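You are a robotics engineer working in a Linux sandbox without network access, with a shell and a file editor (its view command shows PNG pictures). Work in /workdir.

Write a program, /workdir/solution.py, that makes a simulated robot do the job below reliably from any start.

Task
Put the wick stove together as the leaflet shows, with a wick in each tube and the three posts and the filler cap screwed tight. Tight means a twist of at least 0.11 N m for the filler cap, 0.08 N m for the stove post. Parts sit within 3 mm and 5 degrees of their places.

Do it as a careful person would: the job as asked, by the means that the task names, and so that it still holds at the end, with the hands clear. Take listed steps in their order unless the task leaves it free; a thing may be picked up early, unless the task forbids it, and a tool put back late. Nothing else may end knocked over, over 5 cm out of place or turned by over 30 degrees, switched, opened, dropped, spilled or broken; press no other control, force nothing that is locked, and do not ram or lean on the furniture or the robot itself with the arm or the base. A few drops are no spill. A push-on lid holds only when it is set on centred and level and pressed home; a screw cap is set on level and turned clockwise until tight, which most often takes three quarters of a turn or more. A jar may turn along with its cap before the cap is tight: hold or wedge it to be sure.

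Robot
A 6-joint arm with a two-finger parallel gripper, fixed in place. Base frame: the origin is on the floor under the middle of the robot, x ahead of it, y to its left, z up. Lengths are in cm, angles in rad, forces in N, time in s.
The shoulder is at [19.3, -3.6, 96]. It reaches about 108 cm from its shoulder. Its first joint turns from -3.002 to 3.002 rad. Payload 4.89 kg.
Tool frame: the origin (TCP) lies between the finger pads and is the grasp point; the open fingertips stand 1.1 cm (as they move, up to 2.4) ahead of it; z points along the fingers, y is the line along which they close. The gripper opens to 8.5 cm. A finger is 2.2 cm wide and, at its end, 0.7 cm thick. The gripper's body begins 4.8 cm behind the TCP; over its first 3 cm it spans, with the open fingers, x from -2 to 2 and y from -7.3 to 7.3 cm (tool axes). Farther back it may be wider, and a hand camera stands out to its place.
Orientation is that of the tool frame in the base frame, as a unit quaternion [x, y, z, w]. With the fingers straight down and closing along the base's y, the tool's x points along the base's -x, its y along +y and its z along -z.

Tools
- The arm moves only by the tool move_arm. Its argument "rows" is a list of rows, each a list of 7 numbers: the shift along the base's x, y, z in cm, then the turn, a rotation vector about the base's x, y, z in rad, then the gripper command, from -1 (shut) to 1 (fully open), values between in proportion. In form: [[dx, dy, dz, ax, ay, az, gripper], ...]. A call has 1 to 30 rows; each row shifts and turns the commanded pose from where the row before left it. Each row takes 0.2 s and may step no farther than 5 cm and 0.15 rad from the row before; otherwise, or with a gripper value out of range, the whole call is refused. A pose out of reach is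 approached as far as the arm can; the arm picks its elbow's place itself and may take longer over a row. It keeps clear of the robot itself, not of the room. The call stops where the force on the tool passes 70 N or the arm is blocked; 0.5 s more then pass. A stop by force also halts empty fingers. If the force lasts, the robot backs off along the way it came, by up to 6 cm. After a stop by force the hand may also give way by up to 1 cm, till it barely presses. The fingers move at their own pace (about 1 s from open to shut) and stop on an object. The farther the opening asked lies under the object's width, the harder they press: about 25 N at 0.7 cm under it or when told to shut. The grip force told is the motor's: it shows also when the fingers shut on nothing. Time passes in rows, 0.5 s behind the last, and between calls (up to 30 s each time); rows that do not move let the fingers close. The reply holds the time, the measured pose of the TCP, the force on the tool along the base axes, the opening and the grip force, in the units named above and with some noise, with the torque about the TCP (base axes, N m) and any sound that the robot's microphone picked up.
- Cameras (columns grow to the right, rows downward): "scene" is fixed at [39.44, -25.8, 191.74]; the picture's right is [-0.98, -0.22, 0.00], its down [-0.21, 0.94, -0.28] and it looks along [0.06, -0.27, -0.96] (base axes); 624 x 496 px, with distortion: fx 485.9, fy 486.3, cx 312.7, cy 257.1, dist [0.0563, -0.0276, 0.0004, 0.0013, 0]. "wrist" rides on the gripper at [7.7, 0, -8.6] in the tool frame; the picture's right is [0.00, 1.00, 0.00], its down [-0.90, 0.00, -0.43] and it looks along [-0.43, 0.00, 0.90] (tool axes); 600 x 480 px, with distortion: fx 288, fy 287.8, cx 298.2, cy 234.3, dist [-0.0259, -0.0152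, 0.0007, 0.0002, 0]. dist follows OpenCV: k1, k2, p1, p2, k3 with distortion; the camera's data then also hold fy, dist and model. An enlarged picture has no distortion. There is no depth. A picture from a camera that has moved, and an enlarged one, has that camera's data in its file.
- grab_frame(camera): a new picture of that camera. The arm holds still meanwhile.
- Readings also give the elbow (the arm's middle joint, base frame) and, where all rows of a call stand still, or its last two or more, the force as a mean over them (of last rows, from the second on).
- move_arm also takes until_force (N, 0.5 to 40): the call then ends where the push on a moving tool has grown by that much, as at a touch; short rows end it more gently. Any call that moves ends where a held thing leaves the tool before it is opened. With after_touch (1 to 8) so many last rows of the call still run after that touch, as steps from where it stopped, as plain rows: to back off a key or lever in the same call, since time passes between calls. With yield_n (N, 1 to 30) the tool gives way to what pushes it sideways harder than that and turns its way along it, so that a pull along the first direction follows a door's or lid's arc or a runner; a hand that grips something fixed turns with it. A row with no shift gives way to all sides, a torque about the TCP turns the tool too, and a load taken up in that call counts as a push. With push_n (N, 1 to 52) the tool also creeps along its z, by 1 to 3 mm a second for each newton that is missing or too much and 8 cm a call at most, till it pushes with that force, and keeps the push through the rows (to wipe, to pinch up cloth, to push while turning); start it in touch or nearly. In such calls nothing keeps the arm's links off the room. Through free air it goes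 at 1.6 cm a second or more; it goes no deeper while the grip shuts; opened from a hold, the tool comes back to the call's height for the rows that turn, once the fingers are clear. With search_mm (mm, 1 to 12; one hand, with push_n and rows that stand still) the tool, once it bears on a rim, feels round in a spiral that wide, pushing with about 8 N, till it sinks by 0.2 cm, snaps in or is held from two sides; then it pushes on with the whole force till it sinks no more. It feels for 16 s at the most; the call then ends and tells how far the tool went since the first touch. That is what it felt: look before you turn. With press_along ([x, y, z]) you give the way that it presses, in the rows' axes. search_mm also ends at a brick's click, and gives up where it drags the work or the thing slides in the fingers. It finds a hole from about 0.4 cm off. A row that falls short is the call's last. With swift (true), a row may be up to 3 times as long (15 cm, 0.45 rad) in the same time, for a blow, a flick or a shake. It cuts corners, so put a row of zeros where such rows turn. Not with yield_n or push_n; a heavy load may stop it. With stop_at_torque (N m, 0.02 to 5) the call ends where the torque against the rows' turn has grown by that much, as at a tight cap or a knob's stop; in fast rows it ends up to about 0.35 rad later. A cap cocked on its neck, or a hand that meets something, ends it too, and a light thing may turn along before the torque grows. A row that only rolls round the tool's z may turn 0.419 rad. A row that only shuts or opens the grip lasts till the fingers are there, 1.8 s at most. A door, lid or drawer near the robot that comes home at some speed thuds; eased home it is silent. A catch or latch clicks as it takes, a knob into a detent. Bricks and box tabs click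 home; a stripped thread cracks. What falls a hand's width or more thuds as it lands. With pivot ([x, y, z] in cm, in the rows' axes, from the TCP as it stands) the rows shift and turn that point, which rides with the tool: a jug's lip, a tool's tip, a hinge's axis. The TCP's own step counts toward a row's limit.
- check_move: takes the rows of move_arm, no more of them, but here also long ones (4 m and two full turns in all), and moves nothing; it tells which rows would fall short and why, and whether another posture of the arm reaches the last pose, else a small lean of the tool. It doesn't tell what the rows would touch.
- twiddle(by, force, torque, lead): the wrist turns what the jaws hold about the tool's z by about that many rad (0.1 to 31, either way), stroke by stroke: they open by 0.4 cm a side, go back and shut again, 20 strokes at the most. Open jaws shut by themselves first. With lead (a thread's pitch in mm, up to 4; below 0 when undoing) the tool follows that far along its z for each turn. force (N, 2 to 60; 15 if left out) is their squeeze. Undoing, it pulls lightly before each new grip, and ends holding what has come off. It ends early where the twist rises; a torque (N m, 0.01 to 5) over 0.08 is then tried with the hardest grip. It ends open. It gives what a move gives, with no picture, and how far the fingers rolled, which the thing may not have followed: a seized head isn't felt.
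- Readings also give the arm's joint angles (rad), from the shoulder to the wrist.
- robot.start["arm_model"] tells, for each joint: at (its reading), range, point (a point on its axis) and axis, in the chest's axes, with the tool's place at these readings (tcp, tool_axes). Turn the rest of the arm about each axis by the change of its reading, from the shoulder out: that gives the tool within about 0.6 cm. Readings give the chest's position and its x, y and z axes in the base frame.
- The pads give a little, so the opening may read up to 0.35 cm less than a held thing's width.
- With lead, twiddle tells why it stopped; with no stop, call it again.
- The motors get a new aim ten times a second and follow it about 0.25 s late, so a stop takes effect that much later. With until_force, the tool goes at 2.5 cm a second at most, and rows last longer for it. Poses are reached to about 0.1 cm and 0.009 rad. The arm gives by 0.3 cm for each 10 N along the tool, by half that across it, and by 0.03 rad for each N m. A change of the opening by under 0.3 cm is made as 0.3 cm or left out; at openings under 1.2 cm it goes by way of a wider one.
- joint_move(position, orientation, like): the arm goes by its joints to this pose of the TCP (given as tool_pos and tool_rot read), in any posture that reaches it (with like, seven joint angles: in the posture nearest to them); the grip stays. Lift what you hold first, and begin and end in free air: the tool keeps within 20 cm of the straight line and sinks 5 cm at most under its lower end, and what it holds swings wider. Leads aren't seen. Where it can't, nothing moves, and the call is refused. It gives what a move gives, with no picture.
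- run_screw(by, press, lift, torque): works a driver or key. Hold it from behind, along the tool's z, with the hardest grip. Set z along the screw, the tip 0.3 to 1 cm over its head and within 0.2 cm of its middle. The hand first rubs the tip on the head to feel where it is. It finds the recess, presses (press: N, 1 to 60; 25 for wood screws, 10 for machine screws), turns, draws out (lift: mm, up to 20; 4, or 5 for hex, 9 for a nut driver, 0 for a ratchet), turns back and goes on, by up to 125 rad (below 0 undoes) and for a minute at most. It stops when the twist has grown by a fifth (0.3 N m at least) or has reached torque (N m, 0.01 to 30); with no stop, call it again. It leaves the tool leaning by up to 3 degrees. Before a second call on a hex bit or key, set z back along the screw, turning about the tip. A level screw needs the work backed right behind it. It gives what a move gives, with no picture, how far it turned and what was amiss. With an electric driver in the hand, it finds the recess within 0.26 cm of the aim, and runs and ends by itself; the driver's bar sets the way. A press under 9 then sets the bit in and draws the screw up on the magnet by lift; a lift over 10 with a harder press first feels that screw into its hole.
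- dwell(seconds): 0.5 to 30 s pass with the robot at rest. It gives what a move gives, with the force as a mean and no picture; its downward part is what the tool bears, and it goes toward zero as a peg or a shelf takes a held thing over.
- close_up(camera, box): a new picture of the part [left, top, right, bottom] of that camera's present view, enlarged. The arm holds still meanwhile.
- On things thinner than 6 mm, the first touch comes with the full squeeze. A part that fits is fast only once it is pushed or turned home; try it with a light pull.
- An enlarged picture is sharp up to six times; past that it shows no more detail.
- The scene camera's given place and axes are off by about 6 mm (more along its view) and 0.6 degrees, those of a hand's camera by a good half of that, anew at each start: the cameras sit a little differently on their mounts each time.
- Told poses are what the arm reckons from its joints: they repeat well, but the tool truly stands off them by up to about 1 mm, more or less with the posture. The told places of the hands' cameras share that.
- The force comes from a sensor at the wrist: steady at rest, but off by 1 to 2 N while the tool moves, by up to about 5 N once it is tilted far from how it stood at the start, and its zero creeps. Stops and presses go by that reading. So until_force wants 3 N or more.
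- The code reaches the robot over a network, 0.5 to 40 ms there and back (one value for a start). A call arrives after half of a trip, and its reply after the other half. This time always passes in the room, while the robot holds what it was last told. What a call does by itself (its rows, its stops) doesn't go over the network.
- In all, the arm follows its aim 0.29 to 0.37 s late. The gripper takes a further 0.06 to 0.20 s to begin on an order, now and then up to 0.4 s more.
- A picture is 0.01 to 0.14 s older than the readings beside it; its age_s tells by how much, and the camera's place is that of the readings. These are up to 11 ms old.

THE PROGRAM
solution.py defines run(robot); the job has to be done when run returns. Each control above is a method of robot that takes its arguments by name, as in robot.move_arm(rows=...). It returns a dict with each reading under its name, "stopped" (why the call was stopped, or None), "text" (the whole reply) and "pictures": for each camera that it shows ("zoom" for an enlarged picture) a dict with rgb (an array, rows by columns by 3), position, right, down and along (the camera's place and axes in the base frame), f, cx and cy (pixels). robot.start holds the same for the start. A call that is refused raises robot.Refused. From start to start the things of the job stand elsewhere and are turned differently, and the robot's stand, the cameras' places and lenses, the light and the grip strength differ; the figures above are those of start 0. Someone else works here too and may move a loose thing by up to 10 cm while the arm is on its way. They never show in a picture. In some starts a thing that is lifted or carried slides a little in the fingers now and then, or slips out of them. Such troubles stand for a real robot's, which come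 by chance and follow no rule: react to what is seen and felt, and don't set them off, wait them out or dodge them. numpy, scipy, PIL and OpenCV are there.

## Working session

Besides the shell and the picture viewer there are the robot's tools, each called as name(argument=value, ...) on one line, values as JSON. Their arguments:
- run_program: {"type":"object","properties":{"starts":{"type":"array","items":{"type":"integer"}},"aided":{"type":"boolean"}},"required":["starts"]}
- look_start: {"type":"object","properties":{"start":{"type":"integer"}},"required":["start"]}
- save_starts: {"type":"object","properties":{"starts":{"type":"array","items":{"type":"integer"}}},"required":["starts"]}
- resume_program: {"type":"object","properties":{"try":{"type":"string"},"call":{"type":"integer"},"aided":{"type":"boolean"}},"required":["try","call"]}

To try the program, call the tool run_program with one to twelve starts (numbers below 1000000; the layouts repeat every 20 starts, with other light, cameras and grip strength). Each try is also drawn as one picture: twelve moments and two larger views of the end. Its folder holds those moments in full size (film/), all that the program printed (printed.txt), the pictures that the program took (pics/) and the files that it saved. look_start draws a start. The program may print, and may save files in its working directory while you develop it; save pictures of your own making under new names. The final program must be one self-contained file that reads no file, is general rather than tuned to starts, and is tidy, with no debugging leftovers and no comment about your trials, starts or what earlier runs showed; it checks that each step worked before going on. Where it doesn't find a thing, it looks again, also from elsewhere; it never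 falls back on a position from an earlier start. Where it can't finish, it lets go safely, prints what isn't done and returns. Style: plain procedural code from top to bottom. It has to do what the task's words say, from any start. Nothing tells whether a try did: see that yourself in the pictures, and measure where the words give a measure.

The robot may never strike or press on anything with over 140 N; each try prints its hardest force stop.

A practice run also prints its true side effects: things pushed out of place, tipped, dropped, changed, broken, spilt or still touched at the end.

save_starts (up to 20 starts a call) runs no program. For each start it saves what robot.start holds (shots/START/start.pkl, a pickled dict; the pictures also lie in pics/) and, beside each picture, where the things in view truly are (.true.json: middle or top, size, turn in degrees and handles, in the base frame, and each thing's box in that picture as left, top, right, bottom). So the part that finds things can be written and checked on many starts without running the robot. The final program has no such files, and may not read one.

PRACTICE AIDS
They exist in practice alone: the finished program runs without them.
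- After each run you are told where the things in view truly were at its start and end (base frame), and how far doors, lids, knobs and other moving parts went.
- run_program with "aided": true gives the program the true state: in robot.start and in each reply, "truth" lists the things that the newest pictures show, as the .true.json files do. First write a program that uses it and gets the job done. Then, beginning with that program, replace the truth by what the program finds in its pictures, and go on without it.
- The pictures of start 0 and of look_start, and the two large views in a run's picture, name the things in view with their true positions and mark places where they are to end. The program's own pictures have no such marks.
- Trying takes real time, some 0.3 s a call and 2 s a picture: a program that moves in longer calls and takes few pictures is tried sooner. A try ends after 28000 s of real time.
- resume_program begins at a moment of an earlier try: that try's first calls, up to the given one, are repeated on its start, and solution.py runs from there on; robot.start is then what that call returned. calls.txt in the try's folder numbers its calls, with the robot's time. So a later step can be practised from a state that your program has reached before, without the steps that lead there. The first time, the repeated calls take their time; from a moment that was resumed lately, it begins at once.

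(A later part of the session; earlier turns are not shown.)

run_program(starts=[34,27,38,29,30,24,20,21,22,23,31,35])

```text
start 34: the program ran to its end; ended at 1080 s after 564 calls; force stops 0; side effects: none; picture: runs/040_start34/film.png
truly, at the start (base frame, cm): stove tank middle [40.6, -49.6, 77.6], turned -138.0 degrees; burner plate middle [61.6, -40.2, 74.4], turned 60.0 degrees; stiff wick middle [49.3, -21.8, 76.3], turned -133.0 degrees; stiff wick middle [46.8, -24.4, 76.3], turned -133.0 degrees; stiff wick middle [44.4, -27.1, 76.3], turned -133.0 degrees; stiff wick middle [41.9, -29.7, 76.3], turned -133.0 degrees; stiff wick middle [52.1, -24.4, 76.3], turned -133.0 degrees; stiff wick middle [49.6, -27.0, 76.3], turned -133.0 degrees; stiff wick middle [47.2, -29.7, 76.3], turned -133.0 degrees; stiff wick middle [44.7, -32.3, 76.3], turned -133.0 degrees; narrow chimney middle [62.2, -12.2, 76.5], turned -29.0 degrees; middle chimney middle [29.0, -68.1, 77.4], turned -107.0 degrees; green jacket middle [40.4, -78.5, 78.3], turned 29.0 degrees; flame spreader middle [5.0, -73.3, 74.5], turned -33.0 degrees; pan ring middle [74.6, -22.5, 74.2], turned -40.0 degrees; filler cap middle [11.9, -56.7, 73.8], turned 47.0 degrees
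truly, at the end (base frame, cm): stove tank middle [40.5, -49.6, 77.6], turned -139.0 degrees; burner plate middle [40.6, -49.6, 82.4], turned -5.0 degrees; stiff wick middle [44.0, -48.5, 81.8], turned 71.0 degrees; stiff wick middle [37.0, -50.8, 81.8], turned 70.0 degrees; stiff wick middle [37.2, -48.0, 81.8], turned -108.0 degrees; narrow chimney middle [40.7, -49.6, 84.9], turned -94.0 degrees; middle chimney middle [40.5, -49.5, 85.8], turned 83.0 degrees; green jacket middle [40.6, -49.5, 86.7], turned 55.0 degrees; flame spreader middle [40.6, -49.6, 89.1], turned -7.0 degrees; pan ring middle [40.4, -49.6, 94.1], turned -138.0 degrees; filler cap middle [35.2, -43.6, 80.1], turned 18.0 degrees; stove post middle [43.2, -41.8, 86.7], turned 125.0 degrees; stove post middle [45.9, -55.8, 86.7], turned 103.0 degrees; stove post middle [32.4, -51.2, 86.7], turned -55.0 degrees

start 27: the program ran to its end; ended at 1081 s after 554 calls; force stops 0; side effects: none; picture: runs/040_start27/film.png
truly, at the start (base frame, cm): stove tank middle [59.9, -54.4, 77.6], turned -137.0 degrees; burner plate middle [80.8, -46.0, 74.4], turned -125.0 degrees; stiff wick middle [71.0, -22.9, 76.3], turned -137.0 degrees; stiff wick middle [68.3, -25.3, 76.3], turned -137.0 degrees; stiff wick middle [65.7, -27.8, 76.3], turned -137.0 degrees; stiff wick middle [63.1, -30.2, 76.3], turned -137.0 degrees; stiff wick middle [73.6, -25.7, 76.3], turned -137.0 degrees; stiff wick middle [70.9, -28.1, 76.3], turned -137.0 degrees; stiff wick middle [68.3, -30.6, 76.3], turned -137.0 degrees; stiff wick middle [65.6, -33.0, 76.3], turned -137.0 degrees; narrow chimney middle [79.7, -13.4, 76.5], turned 50.0 degrees; middle chimney middle [49.8, -72.5,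 77.4], turned -107.0 degrees; green jacket middle [36.0, -82.8, 78.3], turned -50.0 degrees; flame spreader middle [22.3, -76.3, 74.5], turned 117.0 degrees; pan ring middle [94.6, -28.0, 74.2], turned -28.0 degrees; filler cap middle [70.5, -71.8, 73.8], turned -58.0 degrees
truly, at the end (base frame, cm): stove tank middle [59.9, -54.3, 77.6], turned -138.0 degrees; burner plate middle [60.0, -54.3, 82.4], turned -92.0 degrees; stiff wick middle [63.3, -55.9, 81.8], turned -123.0 degrees; stiff wick middle [56.6, -52.8, 81.8], turned -32.0 degrees; narrow chimney middle [60.0, -54.3, 84.9], turned -58.0 degrees; middle chimney middle [59.9, -54.3, 85.8], turned 159.0 degrees; green jacket middle [60.1, -54.3, 86.7], turned -37.0 degrees; flame spreader middle [60.0, -54.2, 89.1], turned 84.0 degrees; pan ring middle [59.9, -54.2, 94.1], turned -138.0 degrees; filler cap middle [54.5, -48.4, 80.1], turned -102.0 degrees; stove post middle [62.4, -46.5, 86.7], turned 135.0 degrees; stove post middle [65.4, -60.4, 86.7], turned -44.0 degrees; stove post middle [51.9, -56.0, 86.7], turned -63.0 degrees

start 38: the program ran to its end; ended at 1143 s after 599 calls; force stops 0; side effects: none; picture: runs/040_start38/film.png
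truly, at the start (base frame, cm): stove tank middle [57.9, -58.6, 77.6], turned -132.0 degrees; burner plate middle [82.8, -52.3, 74.4], turned -137.0 degrees; stiff wick middle [67.9, -30.7, 76.3], turned -126.0 degrees; stiff wick middle [65.8, -33.6, 76.3], turned -126.0 degrees; stiff wick middle [63.7, -36.5, 76.3], turned -126.0 degrees; stiff wick middle [61.6, -39.5, 76.3], turned -126.0 degrees; stiff wick middle [71.0, -32.9, 76.3], turned -126.0 degrees; stiff wick middle [68.9, -35.8, 76.3], turned -126.0 degrees; stiff wick middle [66.8, -38.8, 76.3], turned -126.0 degrees; stiff wick middle [64.7, -41.7, 76.3], turned -126.0 degrees; narrow chimney middle [73.8, -24.8, 76.5], turned 67.0 degrees; middle chimney middle [46.4, -81.2, 77.4], turned -33.0 degrees; green jacket middle [33.4, -95.4, 78.3], turned -169.0 degrees; flame spreader middle [15.7, -84.5, 74.5], turned -157.0 degrees; pan ring middle [92.3, -30.8, 74.2], turned -135.0 degrees; filler cap middle [33.3, -63.0, 73.8], turned 96.0 degrees
truly, at the end (base frame, cm): stove tank middle [57.8, -58.5, 77.6], turned -133.0 degrees; burner plate middle [57.9, -58.6, 82.4], turned -88.0 degrees; stiff wick middle [56.3, -55.2, 81.8], turned -148.0 degrees; stiff wick middle [59.3, -61.9, 81.8], turned -60.0 degrees; narrow chimney middle [58.0, -58.6, 84.9], turned -36.0 degrees; middle chimney middle [57.9, -58.5, 85.8], turned -91.0 degrees; green jacket middle [58.0, -58.6, 86.7], turned 163.0 degrees; flame spreader middle [57.9, -58.6, 89.1], turned -34.0 degrees; pan ring middle [57.7, -58.6, 94.1], turned -133.0 degrees; filler cap middle [52.0, -53.1, 80.1], turned 81.0 degrees; stove post middle [59.7, -50.5, 86.7], turned -176.0 degrees; stove post middle [63.8, -64.1, 86.7],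 turned -65.0 degrees; stove post middle [50.0, -60.9, 86.7], turned -11.0 degrees
[175] the wick has slipped out of the fingers

start 29: the program ran to its end; ended at 1243 s after 644 calls; force stops 0; side effects: none; picture: runs/040_start29/film.png
truly, at the start (base frame, cm): stove tank middle [58.8, -58.6, 77.6], turned -132.0 degrees; burner plate middle [80.2, -46.9, 74.4], turned -128.0 degrees; stiff wick middle [73.1, -32.0, 76.3], turned -143.0 degrees; stiff wick middle [70.3, -34.2, 76.3], turned -143.0 degrees; stiff wick middle [67.4, -36.4, 76.3], turned -143.0 degrees; stiff wick middle [64.5, -38.6, 76.3], turned -143.0 degrees; stiff wick middle [75.4, -35.0, 76.3], turned -143.0 degrees; stiff wick middle [72.6, -37.2, 76.3], turned -143.0 degrees; stiff wick middle [69.7, -39.4, 76.3], turned -143.0 degrees; stiff wick middle [66.8, -41.6, 76.3], turned -143.0 degrees; narrow chimney middle [78.4, -24.4, 76.5], turned 145.0 degrees; middle chimney middle [44.3, -73.9, 77.4], turned -150.0 degrees; green jacket middle [39.4, -93.4, 78.3], turned -103.0 degrees; flame spreader middle [26.5, -83.9, 74.5], turned -132.0 degrees; pan ring middle [94.2, -33.4, 74.2], turned -41.0 degrees; filler cap middle [33.8, -61.8, 73.8], turned 39.0 degrees
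truly, at the end (base frame, cm): stove tank middle [58.8, -58.5, 77.6], turned -132.0 degrees; burner plate middle [58.9, -58.6, 82.4], turned -177.0 degrees; stiff wick middle [57.2, -55.2, 81.8], turned -57.0 degrees; stiff wick middle [62.3, -59.8, 81.8], turned -118.0 degrees; stiff wick middle [55.3, -57.3, 81.8], turned -133.0 degrees; narrow chimney middle [58.9, -58.6, 84.9], turned 59.0 degrees; middle chimney middle [58.7, -58.5, 85.8], turned -131.0 degrees; green jacket middle [58.8, -58.6, 86.7], turned -11.0 degrees; flame spreader middle [58.9, -58.5, 89.1], turned -54.0 degrees; pan ring middle [58.8, -58.5, 94.1], turned -132.0 degrees; filler cap middle [52.8, -53.1, 80.1], turned -4.0 degrees; stove post middle [60.5, -50.5, 86.7], turned 155.0 degrees; stove post middle [64.8, -64.0, 86.7], turned -51.0 degrees; stove post middle [50.9, -61.0, 86.7], turned 9.0 degrees; wick block middle [70.0, -36.8, 74.3], turned -143.0 degrees
[545] the post does not go into its place

start 30: the program ran to its end; ended at 1121 s after 590 calls; force stops 0; side effects: none; picture: runs/040_start30/film.png
truly, at the start (base frame, cm): stove tank middle [52.7, -55.0, 77.6], turned -128.0 degrees; burner plate middle [69.7, -42.7, 74.4], turned -149.0 degrees; stiff wick middle [60.9, -25.3, 76.3], turned -130.0 degrees; stiff wick middle [58.6, -28.1, 76.3], turned -130.0 degrees; stiff wick middle [56.2, -30.8, 76.3], turned -130.0 degrees; stiff wick middle [53.9, -33.6, 76.3], turned -130.0 degrees; stiff wick middle [63.8, -27.8, 76.3], turned -130.0 degrees; stiff wick middle [61.5, -30.5, 76.3], turned -130.0 degrees; stiff wick middle [59.1, -33.3, 76.3], turned -130.0 degrees; stiff wick middle [56.8, -36.0, 76.3], turned -130.0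 degrees; narrow chimney middle [73.7, -15.5, 76.5], turned 95.0 degrees; middle chimney middle [51.6, -83.2, 77.4], turned -155.0 degrees; green jacket middle [25.6, -89.1, 78.3], turned -50.0 degrees; flame spreader middle [14.5, -75.8, 74.5], turned 137.0 degrees; pan ring middle [86.2, -30.8, 74.2], turned -119.0 degrees; filler cap middle [48.4, -72.2, 73.8], turned -9.0 degrees
truly, at the end (base frame, cm): stove tank middle [52.5, -55.1, 77.6], turned -131.0 degrees; burner plate middle [52.6, -55.1, 82.4], turned -132.0 degrees; stiff wick middle [55.9, -56.2, 81.8], turned 4.0 degrees; stiff wick middle [49.0, -53.9, 81.8], turned 154.0 degrees; narrow chimney middle [52.6, -55.1, 84.9], turned -23.0 degrees; middle chimney middle [52.5, -55.1, 85.8], turned 89.0 degrees; green jacket middle [52.5, -55.1, 86.7], turned -91.0 degrees; flame spreader middle [52.5, -55.1, 89.1], turned -160.0 degrees; pan ring middle [52.4, -55.1, 94.1], turned -131.0 degrees; filler cap middle [46.4, -49.8, 80.1], turned -89.0 degrees; stove post middle [54.0, -47.0, 86.7], turned 160.0 degrees; stove post middle [58.7, -60.5, 86.7], turned 132.0 degrees; stove post middle [44.7, -57.7, 86.7], turned -7.0 degrees
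[456] the post has slipped out of the fingers

start 24: the program ran to its end; ended at 1134 s after 603 calls; force stops 0; side effects: none; picture: runs/040_start24/film.png
truly, at the start (base frame, cm): stove tank middle [56.0, -55.8, 77.6], turned -133.0 degrees; burner plate middle [73.8, -45.3, 74.4], turned -120.0 degrees; stiff wick middle [67.0, -25.5, 76.3], turned -139.0 degrees; stiff wick middle [64.3, -27.8, 76.3], turned -139.0 degrees; stiff wick middle [61.6, -30.2, 76.3], turned -139.0 degrees; stiff wick middle [58.9, -32.6, 76.3], turned -139.0 degrees; stiff wick middle [69.5, -28.3, 76.3], turned -139.0 degrees; stiff wick middle [66.8, -30.7, 76.3], turned -139.0 degrees; stiff wick middle [64.1, -33.1, 76.3], turned -139.0 degrees; stiff wick middle [61.4, -35.4, 76.3], turned -139.0 degrees; narrow chimney middle [76.5, -23.7, 76.5], turned 43.0 degrees; middle chimney middle [45.4, -72.5, 77.4], turned -134.0 degrees; green jacket middle [36.2, -90.9, 78.3], turned 168.0 degrees; flame spreader middle [24.1, -77.1, 74.5], turned 74.0 degrees; pan ring middle [91.0, -33.5, 74.2], turned -122.0 degrees; filler cap middle [34.2, -55.1, 73.8], turned 3.0 degrees
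truly, at the end (base frame, cm): stove tank middle [55.9, -55.8, 77.6], turned -133.0 degrees; burner plate middle [56.0, -55.9, 82.4], turned -178.0 degrees; stiff wick middle [59.4, -57.1, 81.8], turned -179.0 degrees; stiff wick middle [52.4, -54.5, 81.8], turned -102.0 degrees; narrow chimney middle [56.0, -55.9, 84.9], turned -15.0 degrees; middle chimney middle [55.9, -55.9, 85.8], turned -146.0 degrees; green jacket middle [56.0, -56.0, 86.7], turned 126.0 degrees; flame spreader middle [56.0, -56.0, 89.1], turned 47.0 degrees; pan ring middle [55.9, -55.8, 94.1], turned 107.0 degrees; filler cap middle [50.0, -50.3, 80.1], turned 5.0 degrees; stove post middle [57.7, -47.8, 86.7], turned 92.0 degrees; stove post middle [61.9, -61.4, 86.7], turned -51.0 degrees; stove post middle [48.0, -58.2, 86.7], turned 58.0 degrees

start 20: the program ran to its end; ended at 1088 s after 585 calls; force stops 0; side effects: none; picture: runs/040_start20/film.png
truly, at the start (base frame, cm): stove tank middle [46.3, -61.0, 77.6], turned -133.0 degrees; burner plate middle [60.8, -46.9, 74.4], turned -138.0 degrees; stiff wick middle [56.3, -29.4, 76.3], turned -142.0 degrees; stiff wick middle [53.4, -31.6, 76.3], turned -142.0 degrees; stiff wick middle [50.6, -33.8, 76.3], turned -142.0 degrees; stiff wick middle [47.7, -36.0, 76.3], turned -142.0 degrees; stiff wick middle [58.6, -32.4, 76.3], turned -142.0 degrees; stiff wick middle [55.8, -34.6, 76.3], turned -142.0 degrees; stiff wick middle [52.9, -36.8, 76.3], turned -142.0 degrees; stiff wick middle [50.1, -39.0, 76.3], turned -142.0 degrees; narrow chimney middle [64.5, -25.6, 76.5], turned -162.0 degrees; middle chimney middle [31.8, -73.2, 77.4], turned -134.0 degrees; green jacket middle [29.6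, -96.9, 78.3], turned -94.0 degrees; flame spreader middle [8.0, -85.4, 74.5], turned -5.0 degrees; pan ring middle [78.1, -38.5, 74.2], turned -115.0 degrees; filler cap middle [54.2, -84.0, 73.8], turned -68.0 degrees
truly, at the end (base frame, cm): stove tank middle [46.3, -61.0, 77.6], turned -134.0 degrees; burner plate middle [46.3, -60.9, 82.4], turned -177.0 degrees; stiff wick middle [44.8, -57.6, 81.8], turned 76.0 degrees; stiff wick middle [49.7, -62.4, 81.8], turned -164.0 degrees; stiff wick middle [42.9, -59.6, 81.8], turned 121.0 degrees; narrow chimney middle [46.3, -61.0, 84.9], turned -159.0 degrees; middle chimney middle [46.2, -60.9, 85.8], turned -59.0 degrees; green jacket middle [46.3, -61.0, 86.7], turned -166.0 degrees; flame spreader middle [46.3, -60.9, 89.1], turned -32.0 degrees; pan ring middle [46.3, -60.9, 94.1], turned -134.0 degrees; filler cap middle [40.5, -55.4, 80.1], turned -123.0 degrees; stove post middle [48.2, -53.0, 86.7], turned -110.0 degrees; stove post middle [52.2, -66.6, 86.7], turned 151.0 degrees; stove post middle [38.4, -63.3, 86.7], turned -14.0 degrees

start 21: the program ran to its end; ended at 1065 s after 569 calls; force stops 0; side effects: none; picture: runs/040_start21/film.png
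truly, at the start (base frame, cm): stove tank middle [58.4, -54.0, 77.6], turned -136.0 degrees; burner plate middle [76.8, -42.1, 74.4], turned -136.0 degrees; stiff wick middle [69.4, -26.6, 76.3], turned -132.0 degrees; stiff wick middle [67.0, -29.3, 76.3], turned -132.0 degrees; stiff wick middle [64.6, -32.0, 76.3], turned -132.0 degrees; stiff wick middle [62.1, -34.6, 76.3], turned -132.0 degrees; stiff wick middle [72.2, -29.2, 76.3], turned -132.0 degrees; stiff wick middle [69.8, -31.8, 76.3], turned -132.0 degrees; stiff wick middle [67.4, -34.5, 76.3], turned -132.0 degrees; stiff wick middle [65.0, -37.2, 76.3], turned -132.0 degrees; narrow chimney middle [77.5, -18.1, 76.5], turned 171.0 degrees; middle chimney middle [48.9, -71.6, 77.4], turned -141.0 degrees; green jacket middle [71.0, -81.5, 78.3], turned 85.0 degrees; flame spreader middle [26.6, -76.0, 74.5], turned -77.0 degrees; pan ring middle [93.0, -30.3, 74.2], turned -119.0 degrees; filler cap middle [34.3, -55.9, 73.8], turned 76.0 degrees
truly, at the end (base frame, cm): stove tank middle [58.3, -54.1, 77.6], turned -137.0 degrees; burner plate middle [58.4, -54.2, 82.4], turned 133.0 degrees; stiff wick middle [57.1, -50.6, 81.8], turned -78.0 degrees; stiff wick middle [61.7, -55.7, 81.8], turned -123.0 degrees; stiff wick middle [54.9, -52.6, 81.8], turned -107.0 degrees; narrow chimney middle [58.4, -54.1, 84.9], turned 151.0 degrees; middle chimney middle [58.3, -54.0, 85.8], turned -69.0 degrees; green jacket middle [58.5, -54.1, 86.7], turned 9.0 degrees; flame spreader middle [58.4, -54.1, 89.1], turned -109.0 degrees; pan ring middle [58.4, -54.1, 94.1], turned 103.0 degrees; filler cap middle [52.9, -48.2, 80.1], turned 124.0 degrees; stove post middle [60.8, -46.2, 86.7], turned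 134.0 degrees; stove post middle [63.9, -60.1, 86.7], turned -168.0 degrees; stove post middle [50.3, -55.9, 86.7], turned 52.0 degrees
[318] the narrow chimney has slipped out of the fingers

start 22: the program ran to its end; ended at 1062 s after 576 calls; force stops 0; side effects: none; picture: runs/040_start22/film.png
truly, at the start (base frame, cm): stove tank middle [57.3, -50.7, 77.6], turned -141.0 degrees; burner plate middle [78.7, -43.6, 74.4], turned -142.0 degrees; stiff wick middle [67.2, -20.4, 76.3], turned -133.0 degrees; stiff wick middle [64.7, -23.0, 76.3], turned -133.0 degrees; stiff wick middle [62.3, -25.6, 76.3], turned -133.0 degrees; stiff wick middle [59.8, -28.3, 76.3], turned -133.0 degrees; stiff wick middle [70.0, -23.0, 76.3], turned -133.0 degrees; stiff wick middle [67.5, -25.6, 76.3], turned -133.0 degrees; stiff wick middle [65.0, -28.2, 76.3], turned -133.0 degrees; stiff wick middle [62.6, -30.9, 76.3], turned -133.0 degrees; narrow chimney middle [80.5, -10.7, 76.5], turned -70.0 degrees; middle chimney middle [47.4, -66.0, 77.4], turned -132.0 degrees; green jacket middle [43.2, -79.6, 78.3], turned 44.0 degrees; flame spreader middle [25.0, -78.7, 74.5], turned -124.0 degrees; pan ring middle [88.7, -27.9, 74.2], turned -115.0 degrees; filler cap middle [36.9, -44.4, 73.8], turned -64.0 degrees
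truly, at the end (base frame, cm): stove tank middle [57.3, -50.7, 77.6], turned -141.0 degrees; burner plate middle [57.3, -50.8, 82.4], turned 175.0 degrees; stiff wick middle [59.0, -47.5, 81.8], turned 160.0 degrees; stiff wick middle [60.6, -52.5, 81.8], turned -126.0 degrees; stiff wick middle [54.0, -49.0, 81.8], turned -50.0 degrees; narrow chimney middle [57.3, -50.8, 84.9], turned -74.0 degrees; middle chimney middle [57.3, -50.7, 85.8], turned -153.0 degrees; green jacket middle [57.2, -50.8, 86.7], turned 112.0 degrees; flame spreader middle [57.4, -50.8, 89.1], turned -39.0 degrees; pan ring middle [57.3, -50.7, 94.1], turned -141.0 degrees; stove post middle [60.2, -43.0, 86.7], turned 134.0 degrees; stove post middle [62.5, -57.0, 86.7], turned 55.0 degrees; stove post middle [49.2, -52.0, 86.7], turned -11.0 degrees

start 23: the program ran to its end; ended at 1147 s after 586 calls; force stops 0; side effects: none; picture: runs/040_start23/film.png
truly, at the start (base frame, cm): stove tank middle [45.8, -55.2, 77.6], turned -141.0 degrees; burner plate middle [67.6, -47.2, 74.4], turned -125.0 degrees; stiff wick middle [59.1, -29.2, 76.3], turned -132.0 degrees; stiff wick middle [56.7, -31.9, 76.3], turned -132.0 degrees; stiff wick middle [54.3, -34.5, 76.3], turned -132.0 degrees; stiff wick middle [51.8, -37.2, 76.3], turned -132.0 degrees; stiff wick middle [61.9, -31.8, 76.3], turned -132.0 degrees; stiff wick middle [59.5, -34.4, 76.3], turned -132.0 degrees; stiff wick middle [57.1, -37.1, 76.3], turned -132.0 degrees; stiff wick middle [54.6, -39.8, 76.3], turned -132.0 degrees; narrow chimney middle [65.0, -24.0, 76.5], turned -43.0 degrees; middle chimney middle [57.7, -78.9, 77.4], turned -117.0 degrees; green jacket middle [19.4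, -84.5, 78.3], turned 14.0 degrees; flame spreader middle [6.8, -77.1, 74.5], turned -63.0 degrees; pan ring middle [82.1, -33.4, 74.2], turned -125.0 degrees; filler cap middle [35.3, -71.5, 73.8], turned -18.0 degrees
truly, at the end (base frame, cm): stove tank middle [45.7, -55.2, 77.6], turned -142.0 degrees; burner plate middle [45.8, -55.2, 82.4], turned 173.0 degrees; stiff wick middle [44.8, -51.7, 81.8], turned -157.0 degrees; stiff wick middle [49.0, -57.0, 81.8], turned -127.0 degrees; stiff wick middle [42.5, -53.3, 81.8], turned -96.0 degrees; narrow chimney middle [45.8, -55.1, 84.9], turned -51.0 degrees; middle chimney middle [45.7, -55.1, 85.8], turned -53.0 degrees; green jacket middle [45.7, -55.2, 86.7], turned 37.0 degrees; flame spreader middle [45.9, -55.0, 89.1], turned -42.0 degrees; pan ring middle [45.7, -55.2, 94.1], turned -142.0 degrees; filler cap middle [40.8, -48.9, 80.1], turned -48.0 degrees; stove post middle [48.8, -47.6, 86.7], turned 125.0 degrees; stove post middle [50.8, -61.6, 86.7], turned 119.0 degrees; stove post middle [37.6, -56.3, 86.7], turned -62.0 degrees

start 31: the program ran to its end; ended at 783 s after 505 calls; force stops 0; side effects: none; picture: runs/040_start31/film.png
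truly, at the start (base frame, cm): stove tank middle [55.0, -55.2, 77.6], turned -139.0 degrees; burner plate middle [71.4, -42.2, 74.4], turned -130.0 degrees; stiff wick middle [63.9, -26.7, 76.3], turned -134.0 degrees; stiff wick middle [61.4, -29.3, 76.3], turned -134.0 degrees; stiff wick middle [58.8, -31.9, 76.3], turned -134.0 degrees; stiff wick middle [56.3, -34.5, 76.3], turned -134.0 degrees; stiff wick middle [66.6, -29.4, 76.3], turned -134.0 degrees; stiff wick middle [64.1, -32.0, 76.3], turned -134.0 degrees; stiff wick middle [61.6, -34.5, 76.3], turned -134.0 degrees; stiff wick middle [59.0, -37.1, 76.3], turned -134.0 degrees; narrow chimney middle [69.8, -18.5, 76.5], turned 56.0 degrees; middle chimney middle [43.0, -69.5, 77.4], turned 112.0 degrees; green jacket middle [43.3, -91.7, 78.3], turned -38.0 degrees; flame spreader middle [24.8, -82.0, 74.5], turned 33.0 degrees; pan ring middle [86.6, -28.7, 74.2], turned -118.0 degrees; filler cap middle [50.4, -37.2, 73.8], turned 73.0 degrees
truly, at the end (base frame, cm): stove tank middle [54.9, -55.2, 77.6], turned -140.0 degrees; burner plate middle [54.9, -55.3, 82.4], turned -50.0 degrees; stiff wick middle [53.8, -51.7, 81.8], turned -170.0 degrees; stiff wick middle [58.5, -54.1, 81.8], turned -125.0 degrees; stiff wick middle [56.1, -58.8, 81.8], turned 160.0 degrees; stiff wick middle [51.4, -56.4, 81.8], turned 146.0 degrees; stiff wick middle [56.6, -52.0, 81.8], turned 160.0 degrees; stiff wick middle [58.2, -56.9, 81.8], turned -140.0 degrees; stiff wick middle [53.3, -58.5, 81.8], turned -156.0 degrees; stiff wick middle [51.7, -53.5, 81.8], turned -109.0 degrees; narrow chimney middle [79.2, -20.8, 76.2], turned 74.0 degrees; middle chimney middle [43.0, -69.5, 77.4], turned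 112.0 degrees; green jacket middle [43.3, -91.7, 78.3], turned -38.0 degrees; flame spreader middle [24.8, -82.0, 74.5], turned 33.0 degrees; pan ring middle [86.6, -28.7, 74.2], turned -118.0 degrees; filler cap middle [49.8, -49.1, 80.1], turned -166.0 degrees
[322] the narrow chimney has slipped out of the fingers
[372] the fingers cannot get round the narrow chimney
[416] the fingers cannot get round the narrow chimney
[460] the fingers cannot get round the narrow chimney
[504] the fingers cannot get round the narrow chimney
Stopped: the fingers cannot get round the narrow chimney. Not fitted: narrow chimney, flame spreader, middle chimney, green jacket, post, post, post, pan ring.

start 35: the program ran to its end; ended at 1051 s after 578 calls; force stops 0; side effects: none; picture: runs/040_start35/film.png
truly, at the start (base frame, cm): stove tank middle [51.0, -59.8, 77.6], turned -143.0 degrees; burner plate middle [69.8, -49.7, 74.4], turned -122.0 degrees; stiff wick middle [63.7, -32.3, 76.3], turned -138.0 degrees; stiff wick middle [61.0, -34.7, 76.3], turned -138.0 degrees; stiff wick middle [58.3, -37.1, 76.3], turned -138.0 degrees; stiff wick middle [55.6, -39.4, 76.3], turned -138.0 degrees; stiff wick middle [66.3, -35.1, 76.3], turned -138.0 degrees; stiff wick middle [63.6, -37.5, 76.3], turned -138.0 degrees; stiff wick middle [60.9, -39.9, 76.3], turned -138.0 degrees; stiff wick middle [58.2, -42.3, 76.3], turned -138.0 degrees; narrow chimney middle [70.1, -27.2, 76.5], turned -127.0 degrees; middle chimney middle [43.8, -84.6, 77.4], turned -78.0 degrees; green jacket middle [31.6, -100.5, 78.3], turned -175.0 degrees; flame spreader middle [11.9, -85.1, 74.5], turned 96.0 degrees; pan ring middle [86.1, -37.3, 74.2], turned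 -119.0 degrees; filler cap middle [43.4, -45.8, 73.8], turned 11.0 degrees
truly, at the end (base frame, cm): stove tank middle [51.0, -59.7, 77.6], turned -144.0 degrees; burner plate middle [51.0, -59.8, 82.4], turned -143.0 degrees; stiff wick middle [54.1, -61.6, 81.8], turned -129.0 degrees; stiff wick middle [47.8, -57.8, 81.8], turned -38.0 degrees; narrow chimney middle [51.1, -59.7, 84.9], turned 134.0 degrees; middle chimney middle [51.0, -59.6, 85.8], turned -147.0 degrees; green jacket middle [51.0, -59.7, 86.7], turned -50.0 degrees; flame spreader middle [51.0, -59.7, 89.1], turned 87.0 degrees; pan ring middle [51.0, -59.6, 94.1], turned -144.0 degrees; filler cap middle [46.2, -53.2, 80.1], turned 131.0 degrees; stove post middle [54.3, -52.2, 86.7], turned 117.0 degrees; stove post middle [55.8, -66.3, 86.7], turned -80.0 degrees; stove post middle [42.8, -60.6, 86.7], turned -34.0 degrees
```

```bash
cd /workdir; mkdir -p bak/040; cp dev/p*.py dev/dbg.py bak/040/
for s in 38 30 21 31; do echo == $s; grep -B6 -A6 "TROUBLE.*slipped" runs/040_start$s/log.txt | cut -c1-260; done
```

```text
== 38
[164] STEP 12 wick
[164] PLAN_GRASP wick [ 66.709 -38.845  79.998] lean 0.00 roll 1.70
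[167]   move_arm {'until_force': 15} 4 z 87.17 F [0.0, -0.2, -0.2] T [0.02, 0.0, 0.0] w 2.0 
[168]   fit#89 fit_standing wick block q=0.80 n=477 [ 66.246 -36.235  72.872] d [0.023 0.038 0.   ] [ 0.     0.    -0.001] tilt 0.000
[170]   move_arm {'until_force': 6} 9 z 80.12 F [0.1, 0.1, 0.3] T [-0.02, 0.02, 0.0] w 2.0 
[175]   move_arm {'until_force': 8} 9 z 83.15 F [0.1, 0.1, -0.6] T [-0.01, 0.02, -0.02] w 0.0 stopped in row 7: the held thing left the tool; the commanded pose is now the measured one
[175] TROUBLE the wick has slipped out of the fingers
[178]   move_arm {'until_force': 15} 3 z 91.20 F [0.0, 0.1, 0.2] T [-0.01, 0.0, 0.0] w 8.53 
[179]   fit#90 recover wick q=0.95 n=56 [ 66.637 -38.764  73.628] d [-0.093  0.043  0.257] [ 0.002  0.004 -0.   ] tilt 0.004
[182]   fit#91 fit_standing tank q=0.93 n=1564 [ 57.689 -58.637  72.879] d [0.012 0.058 0.   ] [ 0.     0.    -0.001] tilt 0.000
[182] PLAN_GRASP wick [ 66.662 -38.775  80.254] lean 0.00 roll -0.66
[184]   move_arm {'until_force': 15} 4 z 87.47 F [-0.1, 0.3, 0.3] T [-0.04, -0.01, 0.0] w 1.97 
[185]   fit#92 fit_standing wick block q=0.78 n=547 [ 66.21  -36.237  72.872] d [-0.036 -0.002  0.   ] [0.    0.    0.001] tilt 0.000
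== 30
[449]   move_arm {'until_force': 15} 3 z 93.76 F [0.1, -0.1, 0.7] T [-0.02, 0.03, 0.0] w 3.0 
[450]   fit#212 fit_standing post block q=0.82 n=518 [ 27.419 -67.763  72.877] d [ 0.091 -0.052  0.   ] [0.    0.    0.004] tilt 0.000
[452]   move_arm {'until_force': 6} 8 z 86.71 F [0.2, 0.1, 0.4] T [-0.04, 0.03, 0.0] w 3.0 
[454]   move_arm {'until_force': 8} 9 z 90.64 F [0.4, -0.1, -1.0] T [-0.03, 0.06, -0.01] w 1.48 
[455]   fit#213 check_hold post q=0.83 n=115 [ 23.919 -71.263  77.331] d [0.026 0.045 0.005] [ 0.     0.003 -0.   ] tilt 0.004
[456]   move_arm {} 5 z 104.24 F [0.1, 0.0, -0.5] T [-0.03, 0.03, -0.02] w 0.0 stopped in row 4: the held thing left the tool; the commanded pose is now the measured one
[456] TROUBLE the post has slipped out of the fingers
[458]   move_arm {'until_force': 15} 1 z 100.29 F [0.6, 0.2, 0.3] T [-0.08, 0.09, 0.02] w 8.52 
[459]   fit#214 recover post q=0.89 n=116 [ 23.932 -71.22   73.391] d [0.037 0.09  0.014] [ 0.005  0.001 -0.   ] tilt 0.005
[462]   fit#215 fit_standing tank q=0.75 n=1130 [ 52.444 -55.12   72.846] d [0.019 0.029 0.   ] [0.    0.    0.001] tilt 0.000
[462] PLAN_GRASP post [ 23.944 -71.285  86.619] lean 0.00 roll -0.06
[464]   move_arm {'until_force': 15} 3 z 93.76 F [0.4, -0.4, 0.8] T [0.02, 0.05, 0.0] w 3.04 
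[465]   fit#216 fit_standing post block q=0.81 n=511 [ 27.424 -67.761  72.877] d [0.006 0.002 0.   ] [0.    0.    0.001] tilt 0.000
== 21
[308]   move_arm {'until_force': 15} 5 z 86.44 F [0.5, -0.5, 0.8] T [0.05, 0.06, 0.01] w 7.67 
[309]   fit#159 fit_standing narrow chimney q=0.96 n=292 [ 77.599 -18.046  72.845] d [ 0.01  -0.025  0.   ] [0. 0. 0.] tilt 0.000
[311]   move_arm {'until_force': 6} 9 z 79.40 F [0.4, -0.5, 1.1] T [0.03, 0.05, 0.01] w 7.67 
[316]   move_arm {'until_force': 8} 9 z 83.37 F [1.1, 0.1, 0.1] T [-0.05, 0.12, 0.01] w 5.63 
[317]   fit#160 check_hold narrow chimney q=0.95 n=221 [ 77.645 -17.935  76.815] d [-0.005  0.016 -0.039] [-0.002  0.     0.001] tilt 0.001
[318]   move_arm {} 3 z 94.52 F [0.5, 0.0, 0.7] T [-0.02, 0.04, 0.0] w 3.33 heard: thud stopped in row 3: the held thing left the tool; the commanded pose is now the measured one
[318] TROUBLE the narrow chimney has slipped out of the fingers
[321]   fit#161 fit_standing narrow chimney q=0.76 n=294 [ 76.033 -20.213  72.845] d [-0.056 -0.115  0.   ] [0. 0. 0.] tilt 0.000
[321]   fit#162 fit_standing narrow chimney q=0.32 n=237 [ 92.942 -23.447  72.845] d [ 0.21  -0.064  0.   ] [0. 0. 0.] tilt 0.000
[321]   fit#163 fit_standing narrow chimney q=0.45 n=172 [ 87.291 -34.276  72.845] d [ 0.202 -0.178  0.   ] [0. 0. 0.] tilt 0.000
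[321]   fit#164 fit_standing narrow chimney q=0.36 n=238 [ 69.433 -27.557  72.845] d [-0.156  0.04   0.   ] [0. 0. 0.] tilt 0.000
[321] IDENTIFY narrow chimney (array([ 76.033, -20.213,  72.845]), np.float64(0.0))
[323]   fit#165 fit_standing tank q=0.78 n=1710 [ 58.49  -54.01   72.861] d [-0.01 -0.07  0.  ] [ 0.     0.    -0.001] tilt 0.000
== 31
[312]   move_arm {'until_force': 15} 5 z 86.30 F [0.6, -0.4, 0.8] T [0.04, 0.1, 0.03] w 7.6 
[313]   fit#158 fit_standing narrow chimney q=0.94 n=296 [ 69.699 -18.618  72.787] d [ 0.064 -0.006  0.   ] [0. 0. 0.] tilt 0.000
[315]   move_arm {'until_force': 6} 9 z 79.18 F [0.0, -0.5, 1.2] T [0.07, -0.01, 0.02] w 7.6 
[320]   move_arm {'until_force': 8} 9 z 83.17 F [0.3, -0.1, 0.1] T [-0.01, 0.06, 0.0] w 5.66 
[321]   fit#159 check_hold narrow chimney q=0.98 n=239 [ 69.711 -18.577  76.734] d [0.007 0.018 0.007] [-0.001  0.001 -0.001] tilt 0.002
[322]   move_arm {} 3 z 94.42 F [0.0, 0.0, 0.8] T [-0.03, 0.02, 0.01] w 4.13 heard: thud stopped in row 3: the held thing left the tool; the commanded pose is now the measured one
[322] TROUBLE the narrow chimney has slipped out of the fingers
[325]   fit#160 fit_standing narrow chimney q=0.29 n=286 [ 74.581 -19.792  72.787] d [0.035 0.09  0.   ] [0. 0. 0.] tilt 0.000
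[325]   fit#161 fit_standing narrow chimney q=0.47 n=268 [ 78.789 -20.903  72.787] d [ 0.1   -0.021  0.   ] [0. 0. 0.] tilt 0.000
[325]   fit#162 fit_standing narrow chimney q=0.33 n=255 [ 83.357 -31.253  72.787] d [ 0.026 -0.085  0.   ] [0. 0. 0.] tilt 0.000
[325]   fit#163 fit_standing narrow chimney q=0.39 n=249 [ 64.284 -26.892  72.787] d [ 0.024 -0.01   0.   ] [0. 0. 0.] tilt 0.000
[325] IDENTIFY narrow chimney (array([ 78.789, -20.903,  72.787]), np.float64(0.0))
[327]   fit#164 fit_standing tank q=0.82 n=1783 [ 54.846 -55.269  72.796] d [ 0.035 -0.009  0.   ] [0.    0.    0.001] tilt 0.000
```

View /workdir/runs/040_start31/film.png

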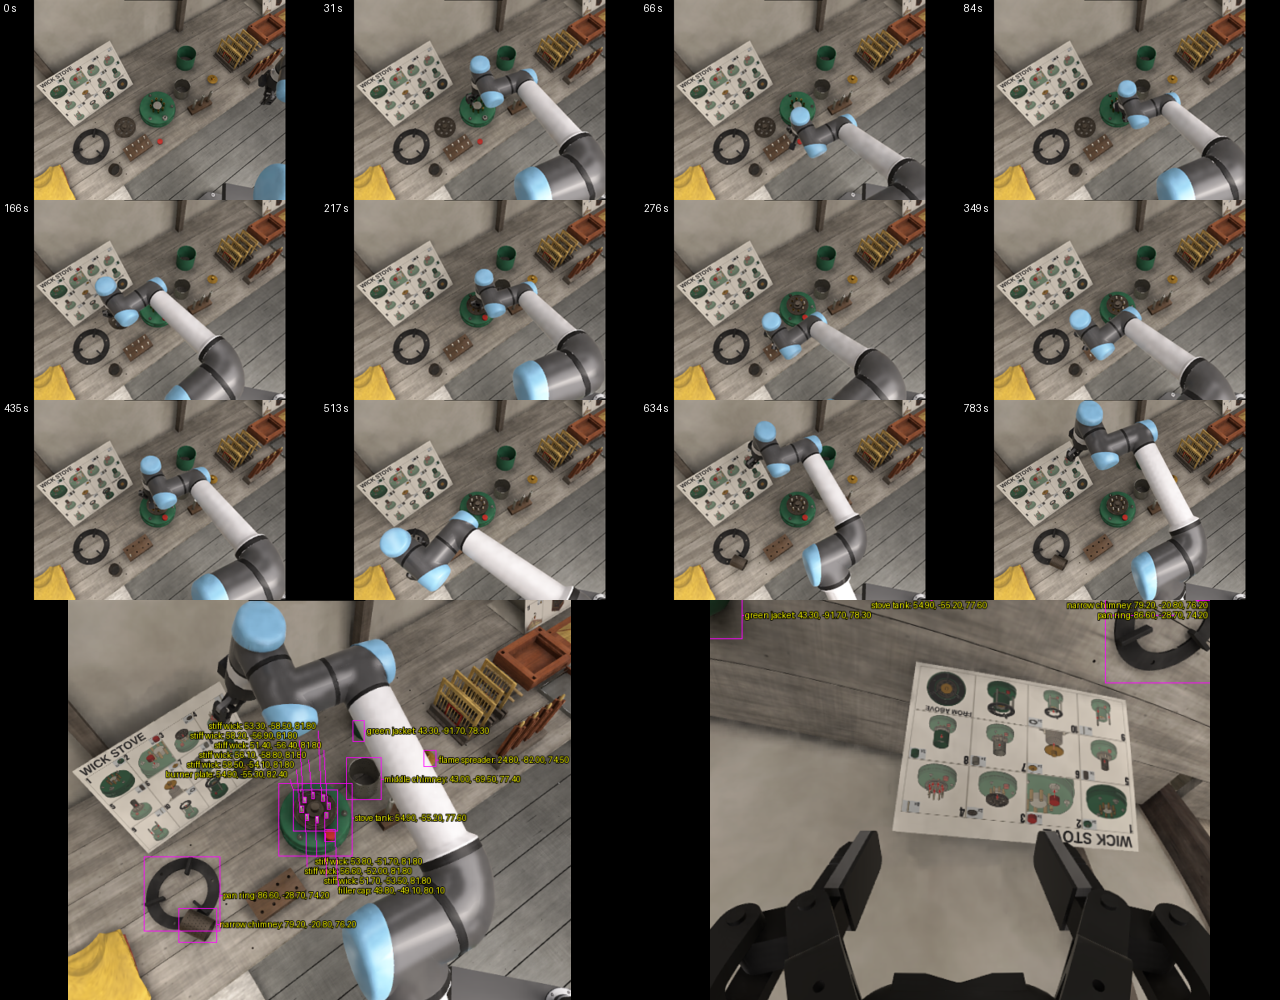

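```bash
cd /workdir; cat > solution.py <<'E'
def run(robot):
    r=robot.move_arm(rows=[[0,0,.6,0,0,0,-1]]*25); print(r['tool_pos'],r['width'],r['stopped'],r['text'][-200:])
    r=robot.dwell(seconds=2); robot.grab_frame(camera='wrist'); robot.grab_frame(camera='scene')
E
sed -n 314,323p runs/040_start31/calls.txt
```

```text
314 500.2 s move_arm
315 502.7 s move_arm
316 503.6 s move_arm
317 504.5 s move_arm
318 505.4 s move_arm
319 507.6 s move_arm
320 510.1 s move_arm
321 510.1 s close_up
322 511.4 s move_arm
323 513.2 s move_arm
```

resume_program(try="040_start31", call=321)

```text
start 31: the program ran to its end; ended at 515 s after 4 calls; force stops 0; side effects: none; picture: runs/041_start31/film.png
truly, at the start (base frame, cm): stove tank middle [55.0, -55.2, 77.6], turned -139.0 degrees; burner plate middle [71.4, -42.2, 74.4], turned -130.0 degrees; stiff wick middle [63.9, -26.7, 76.3], turned -134.0 degrees; stiff wick middle [61.4, -29.3, 76.3], turned -134.0 degrees; stiff wick middle [58.8, -31.9, 76.3], turned -134.0 degrees; stiff wick middle [56.3, -34.5, 76.3], turned -134.0 degrees; stiff wick middle [66.6, -29.4, 76.3], turned -134.0 degrees; stiff wick middle [64.1, -32.0, 76.3], turned -134.0 degrees; stiff wick middle [61.6, -34.5, 76.3], turned -134.0 degrees; stiff wick middle [59.0, -37.1, 76.3], turned -134.0 degrees; narrow chimney middle [69.8, -18.5, 76.5], turned 56.0 degrees; middle chimney middle [43.0, -69.5, 77.4], turned 112.0 degrees; green jacket middle [43.3, -91.7, 78.3], turned -38.0 degrees; flame spreader middle [24.8, -82.0, 74.5], turned 33.0 degrees; pan ring middle [86.6, -28.7, 74.2], turned -118.0 degrees; filler cap middle [50.4, -37.2, 73.8], turned 73.0 degrees
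truly, at the end (base frame, cm): stove tank middle [54.9, -55.2, 77.6], turned -140.0 degrees; burner plate middle [54.9, -55.3, 82.4], turned -50.0 degrees; stiff wick middle [53.8, -51.7, 81.8], turned -170.0 degrees; stiff wick middle [58.5, -54.1, 81.8], turned -125.0 degrees; stiff wick middle [56.1, -58.8, 81.8], turned 160.0 degrees; stiff wick middle [51.4, -56.4, 81.8], turned 146.0 degrees; stiff wick middle [56.6, -52.0, 81.8], turned 160.0 degrees; stiff wick middle [58.2, -56.9, 81.8], turned -140.0 degrees; stiff wick middle [53.3, -58.5, 81.8], turned -156.0 degrees; stiff wick middle [51.7, -53.5, 81.8], turned -109.0 degrees; narrow chimney middle [69.8, -18.5, 76.5], turned 57.0 degrees; middle chimney middle [43.0, -69.5, 77.4], turned 112.0 degrees; green jacket middle [43.3, -91.7, 78.3], turned -38.0 degrees; flame spreader middle [24.8, -82.0, 74.5], turned 33.0 degrees; pan ring middle [86.6, -28.7, 74.2], turned -118.0 degrees; filler cap middle [49.8, -49.1, 80.1], turned -166.0 degrees
[69.69, -18.52, 88.35] 3.0 stopped in row 9: the held thing left the tool; the commanded pose is now the measured one  -2.443]
chest position: [-0.0, -0.01, 95.99]
chest axes: [[1.0, 0.0, 0.0], [0.0, 1.0, 0.0], [0.0, 0.0, 1.0]]
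stopped in row 9: the held thing left the tool; the commanded pose is now the measured one
```

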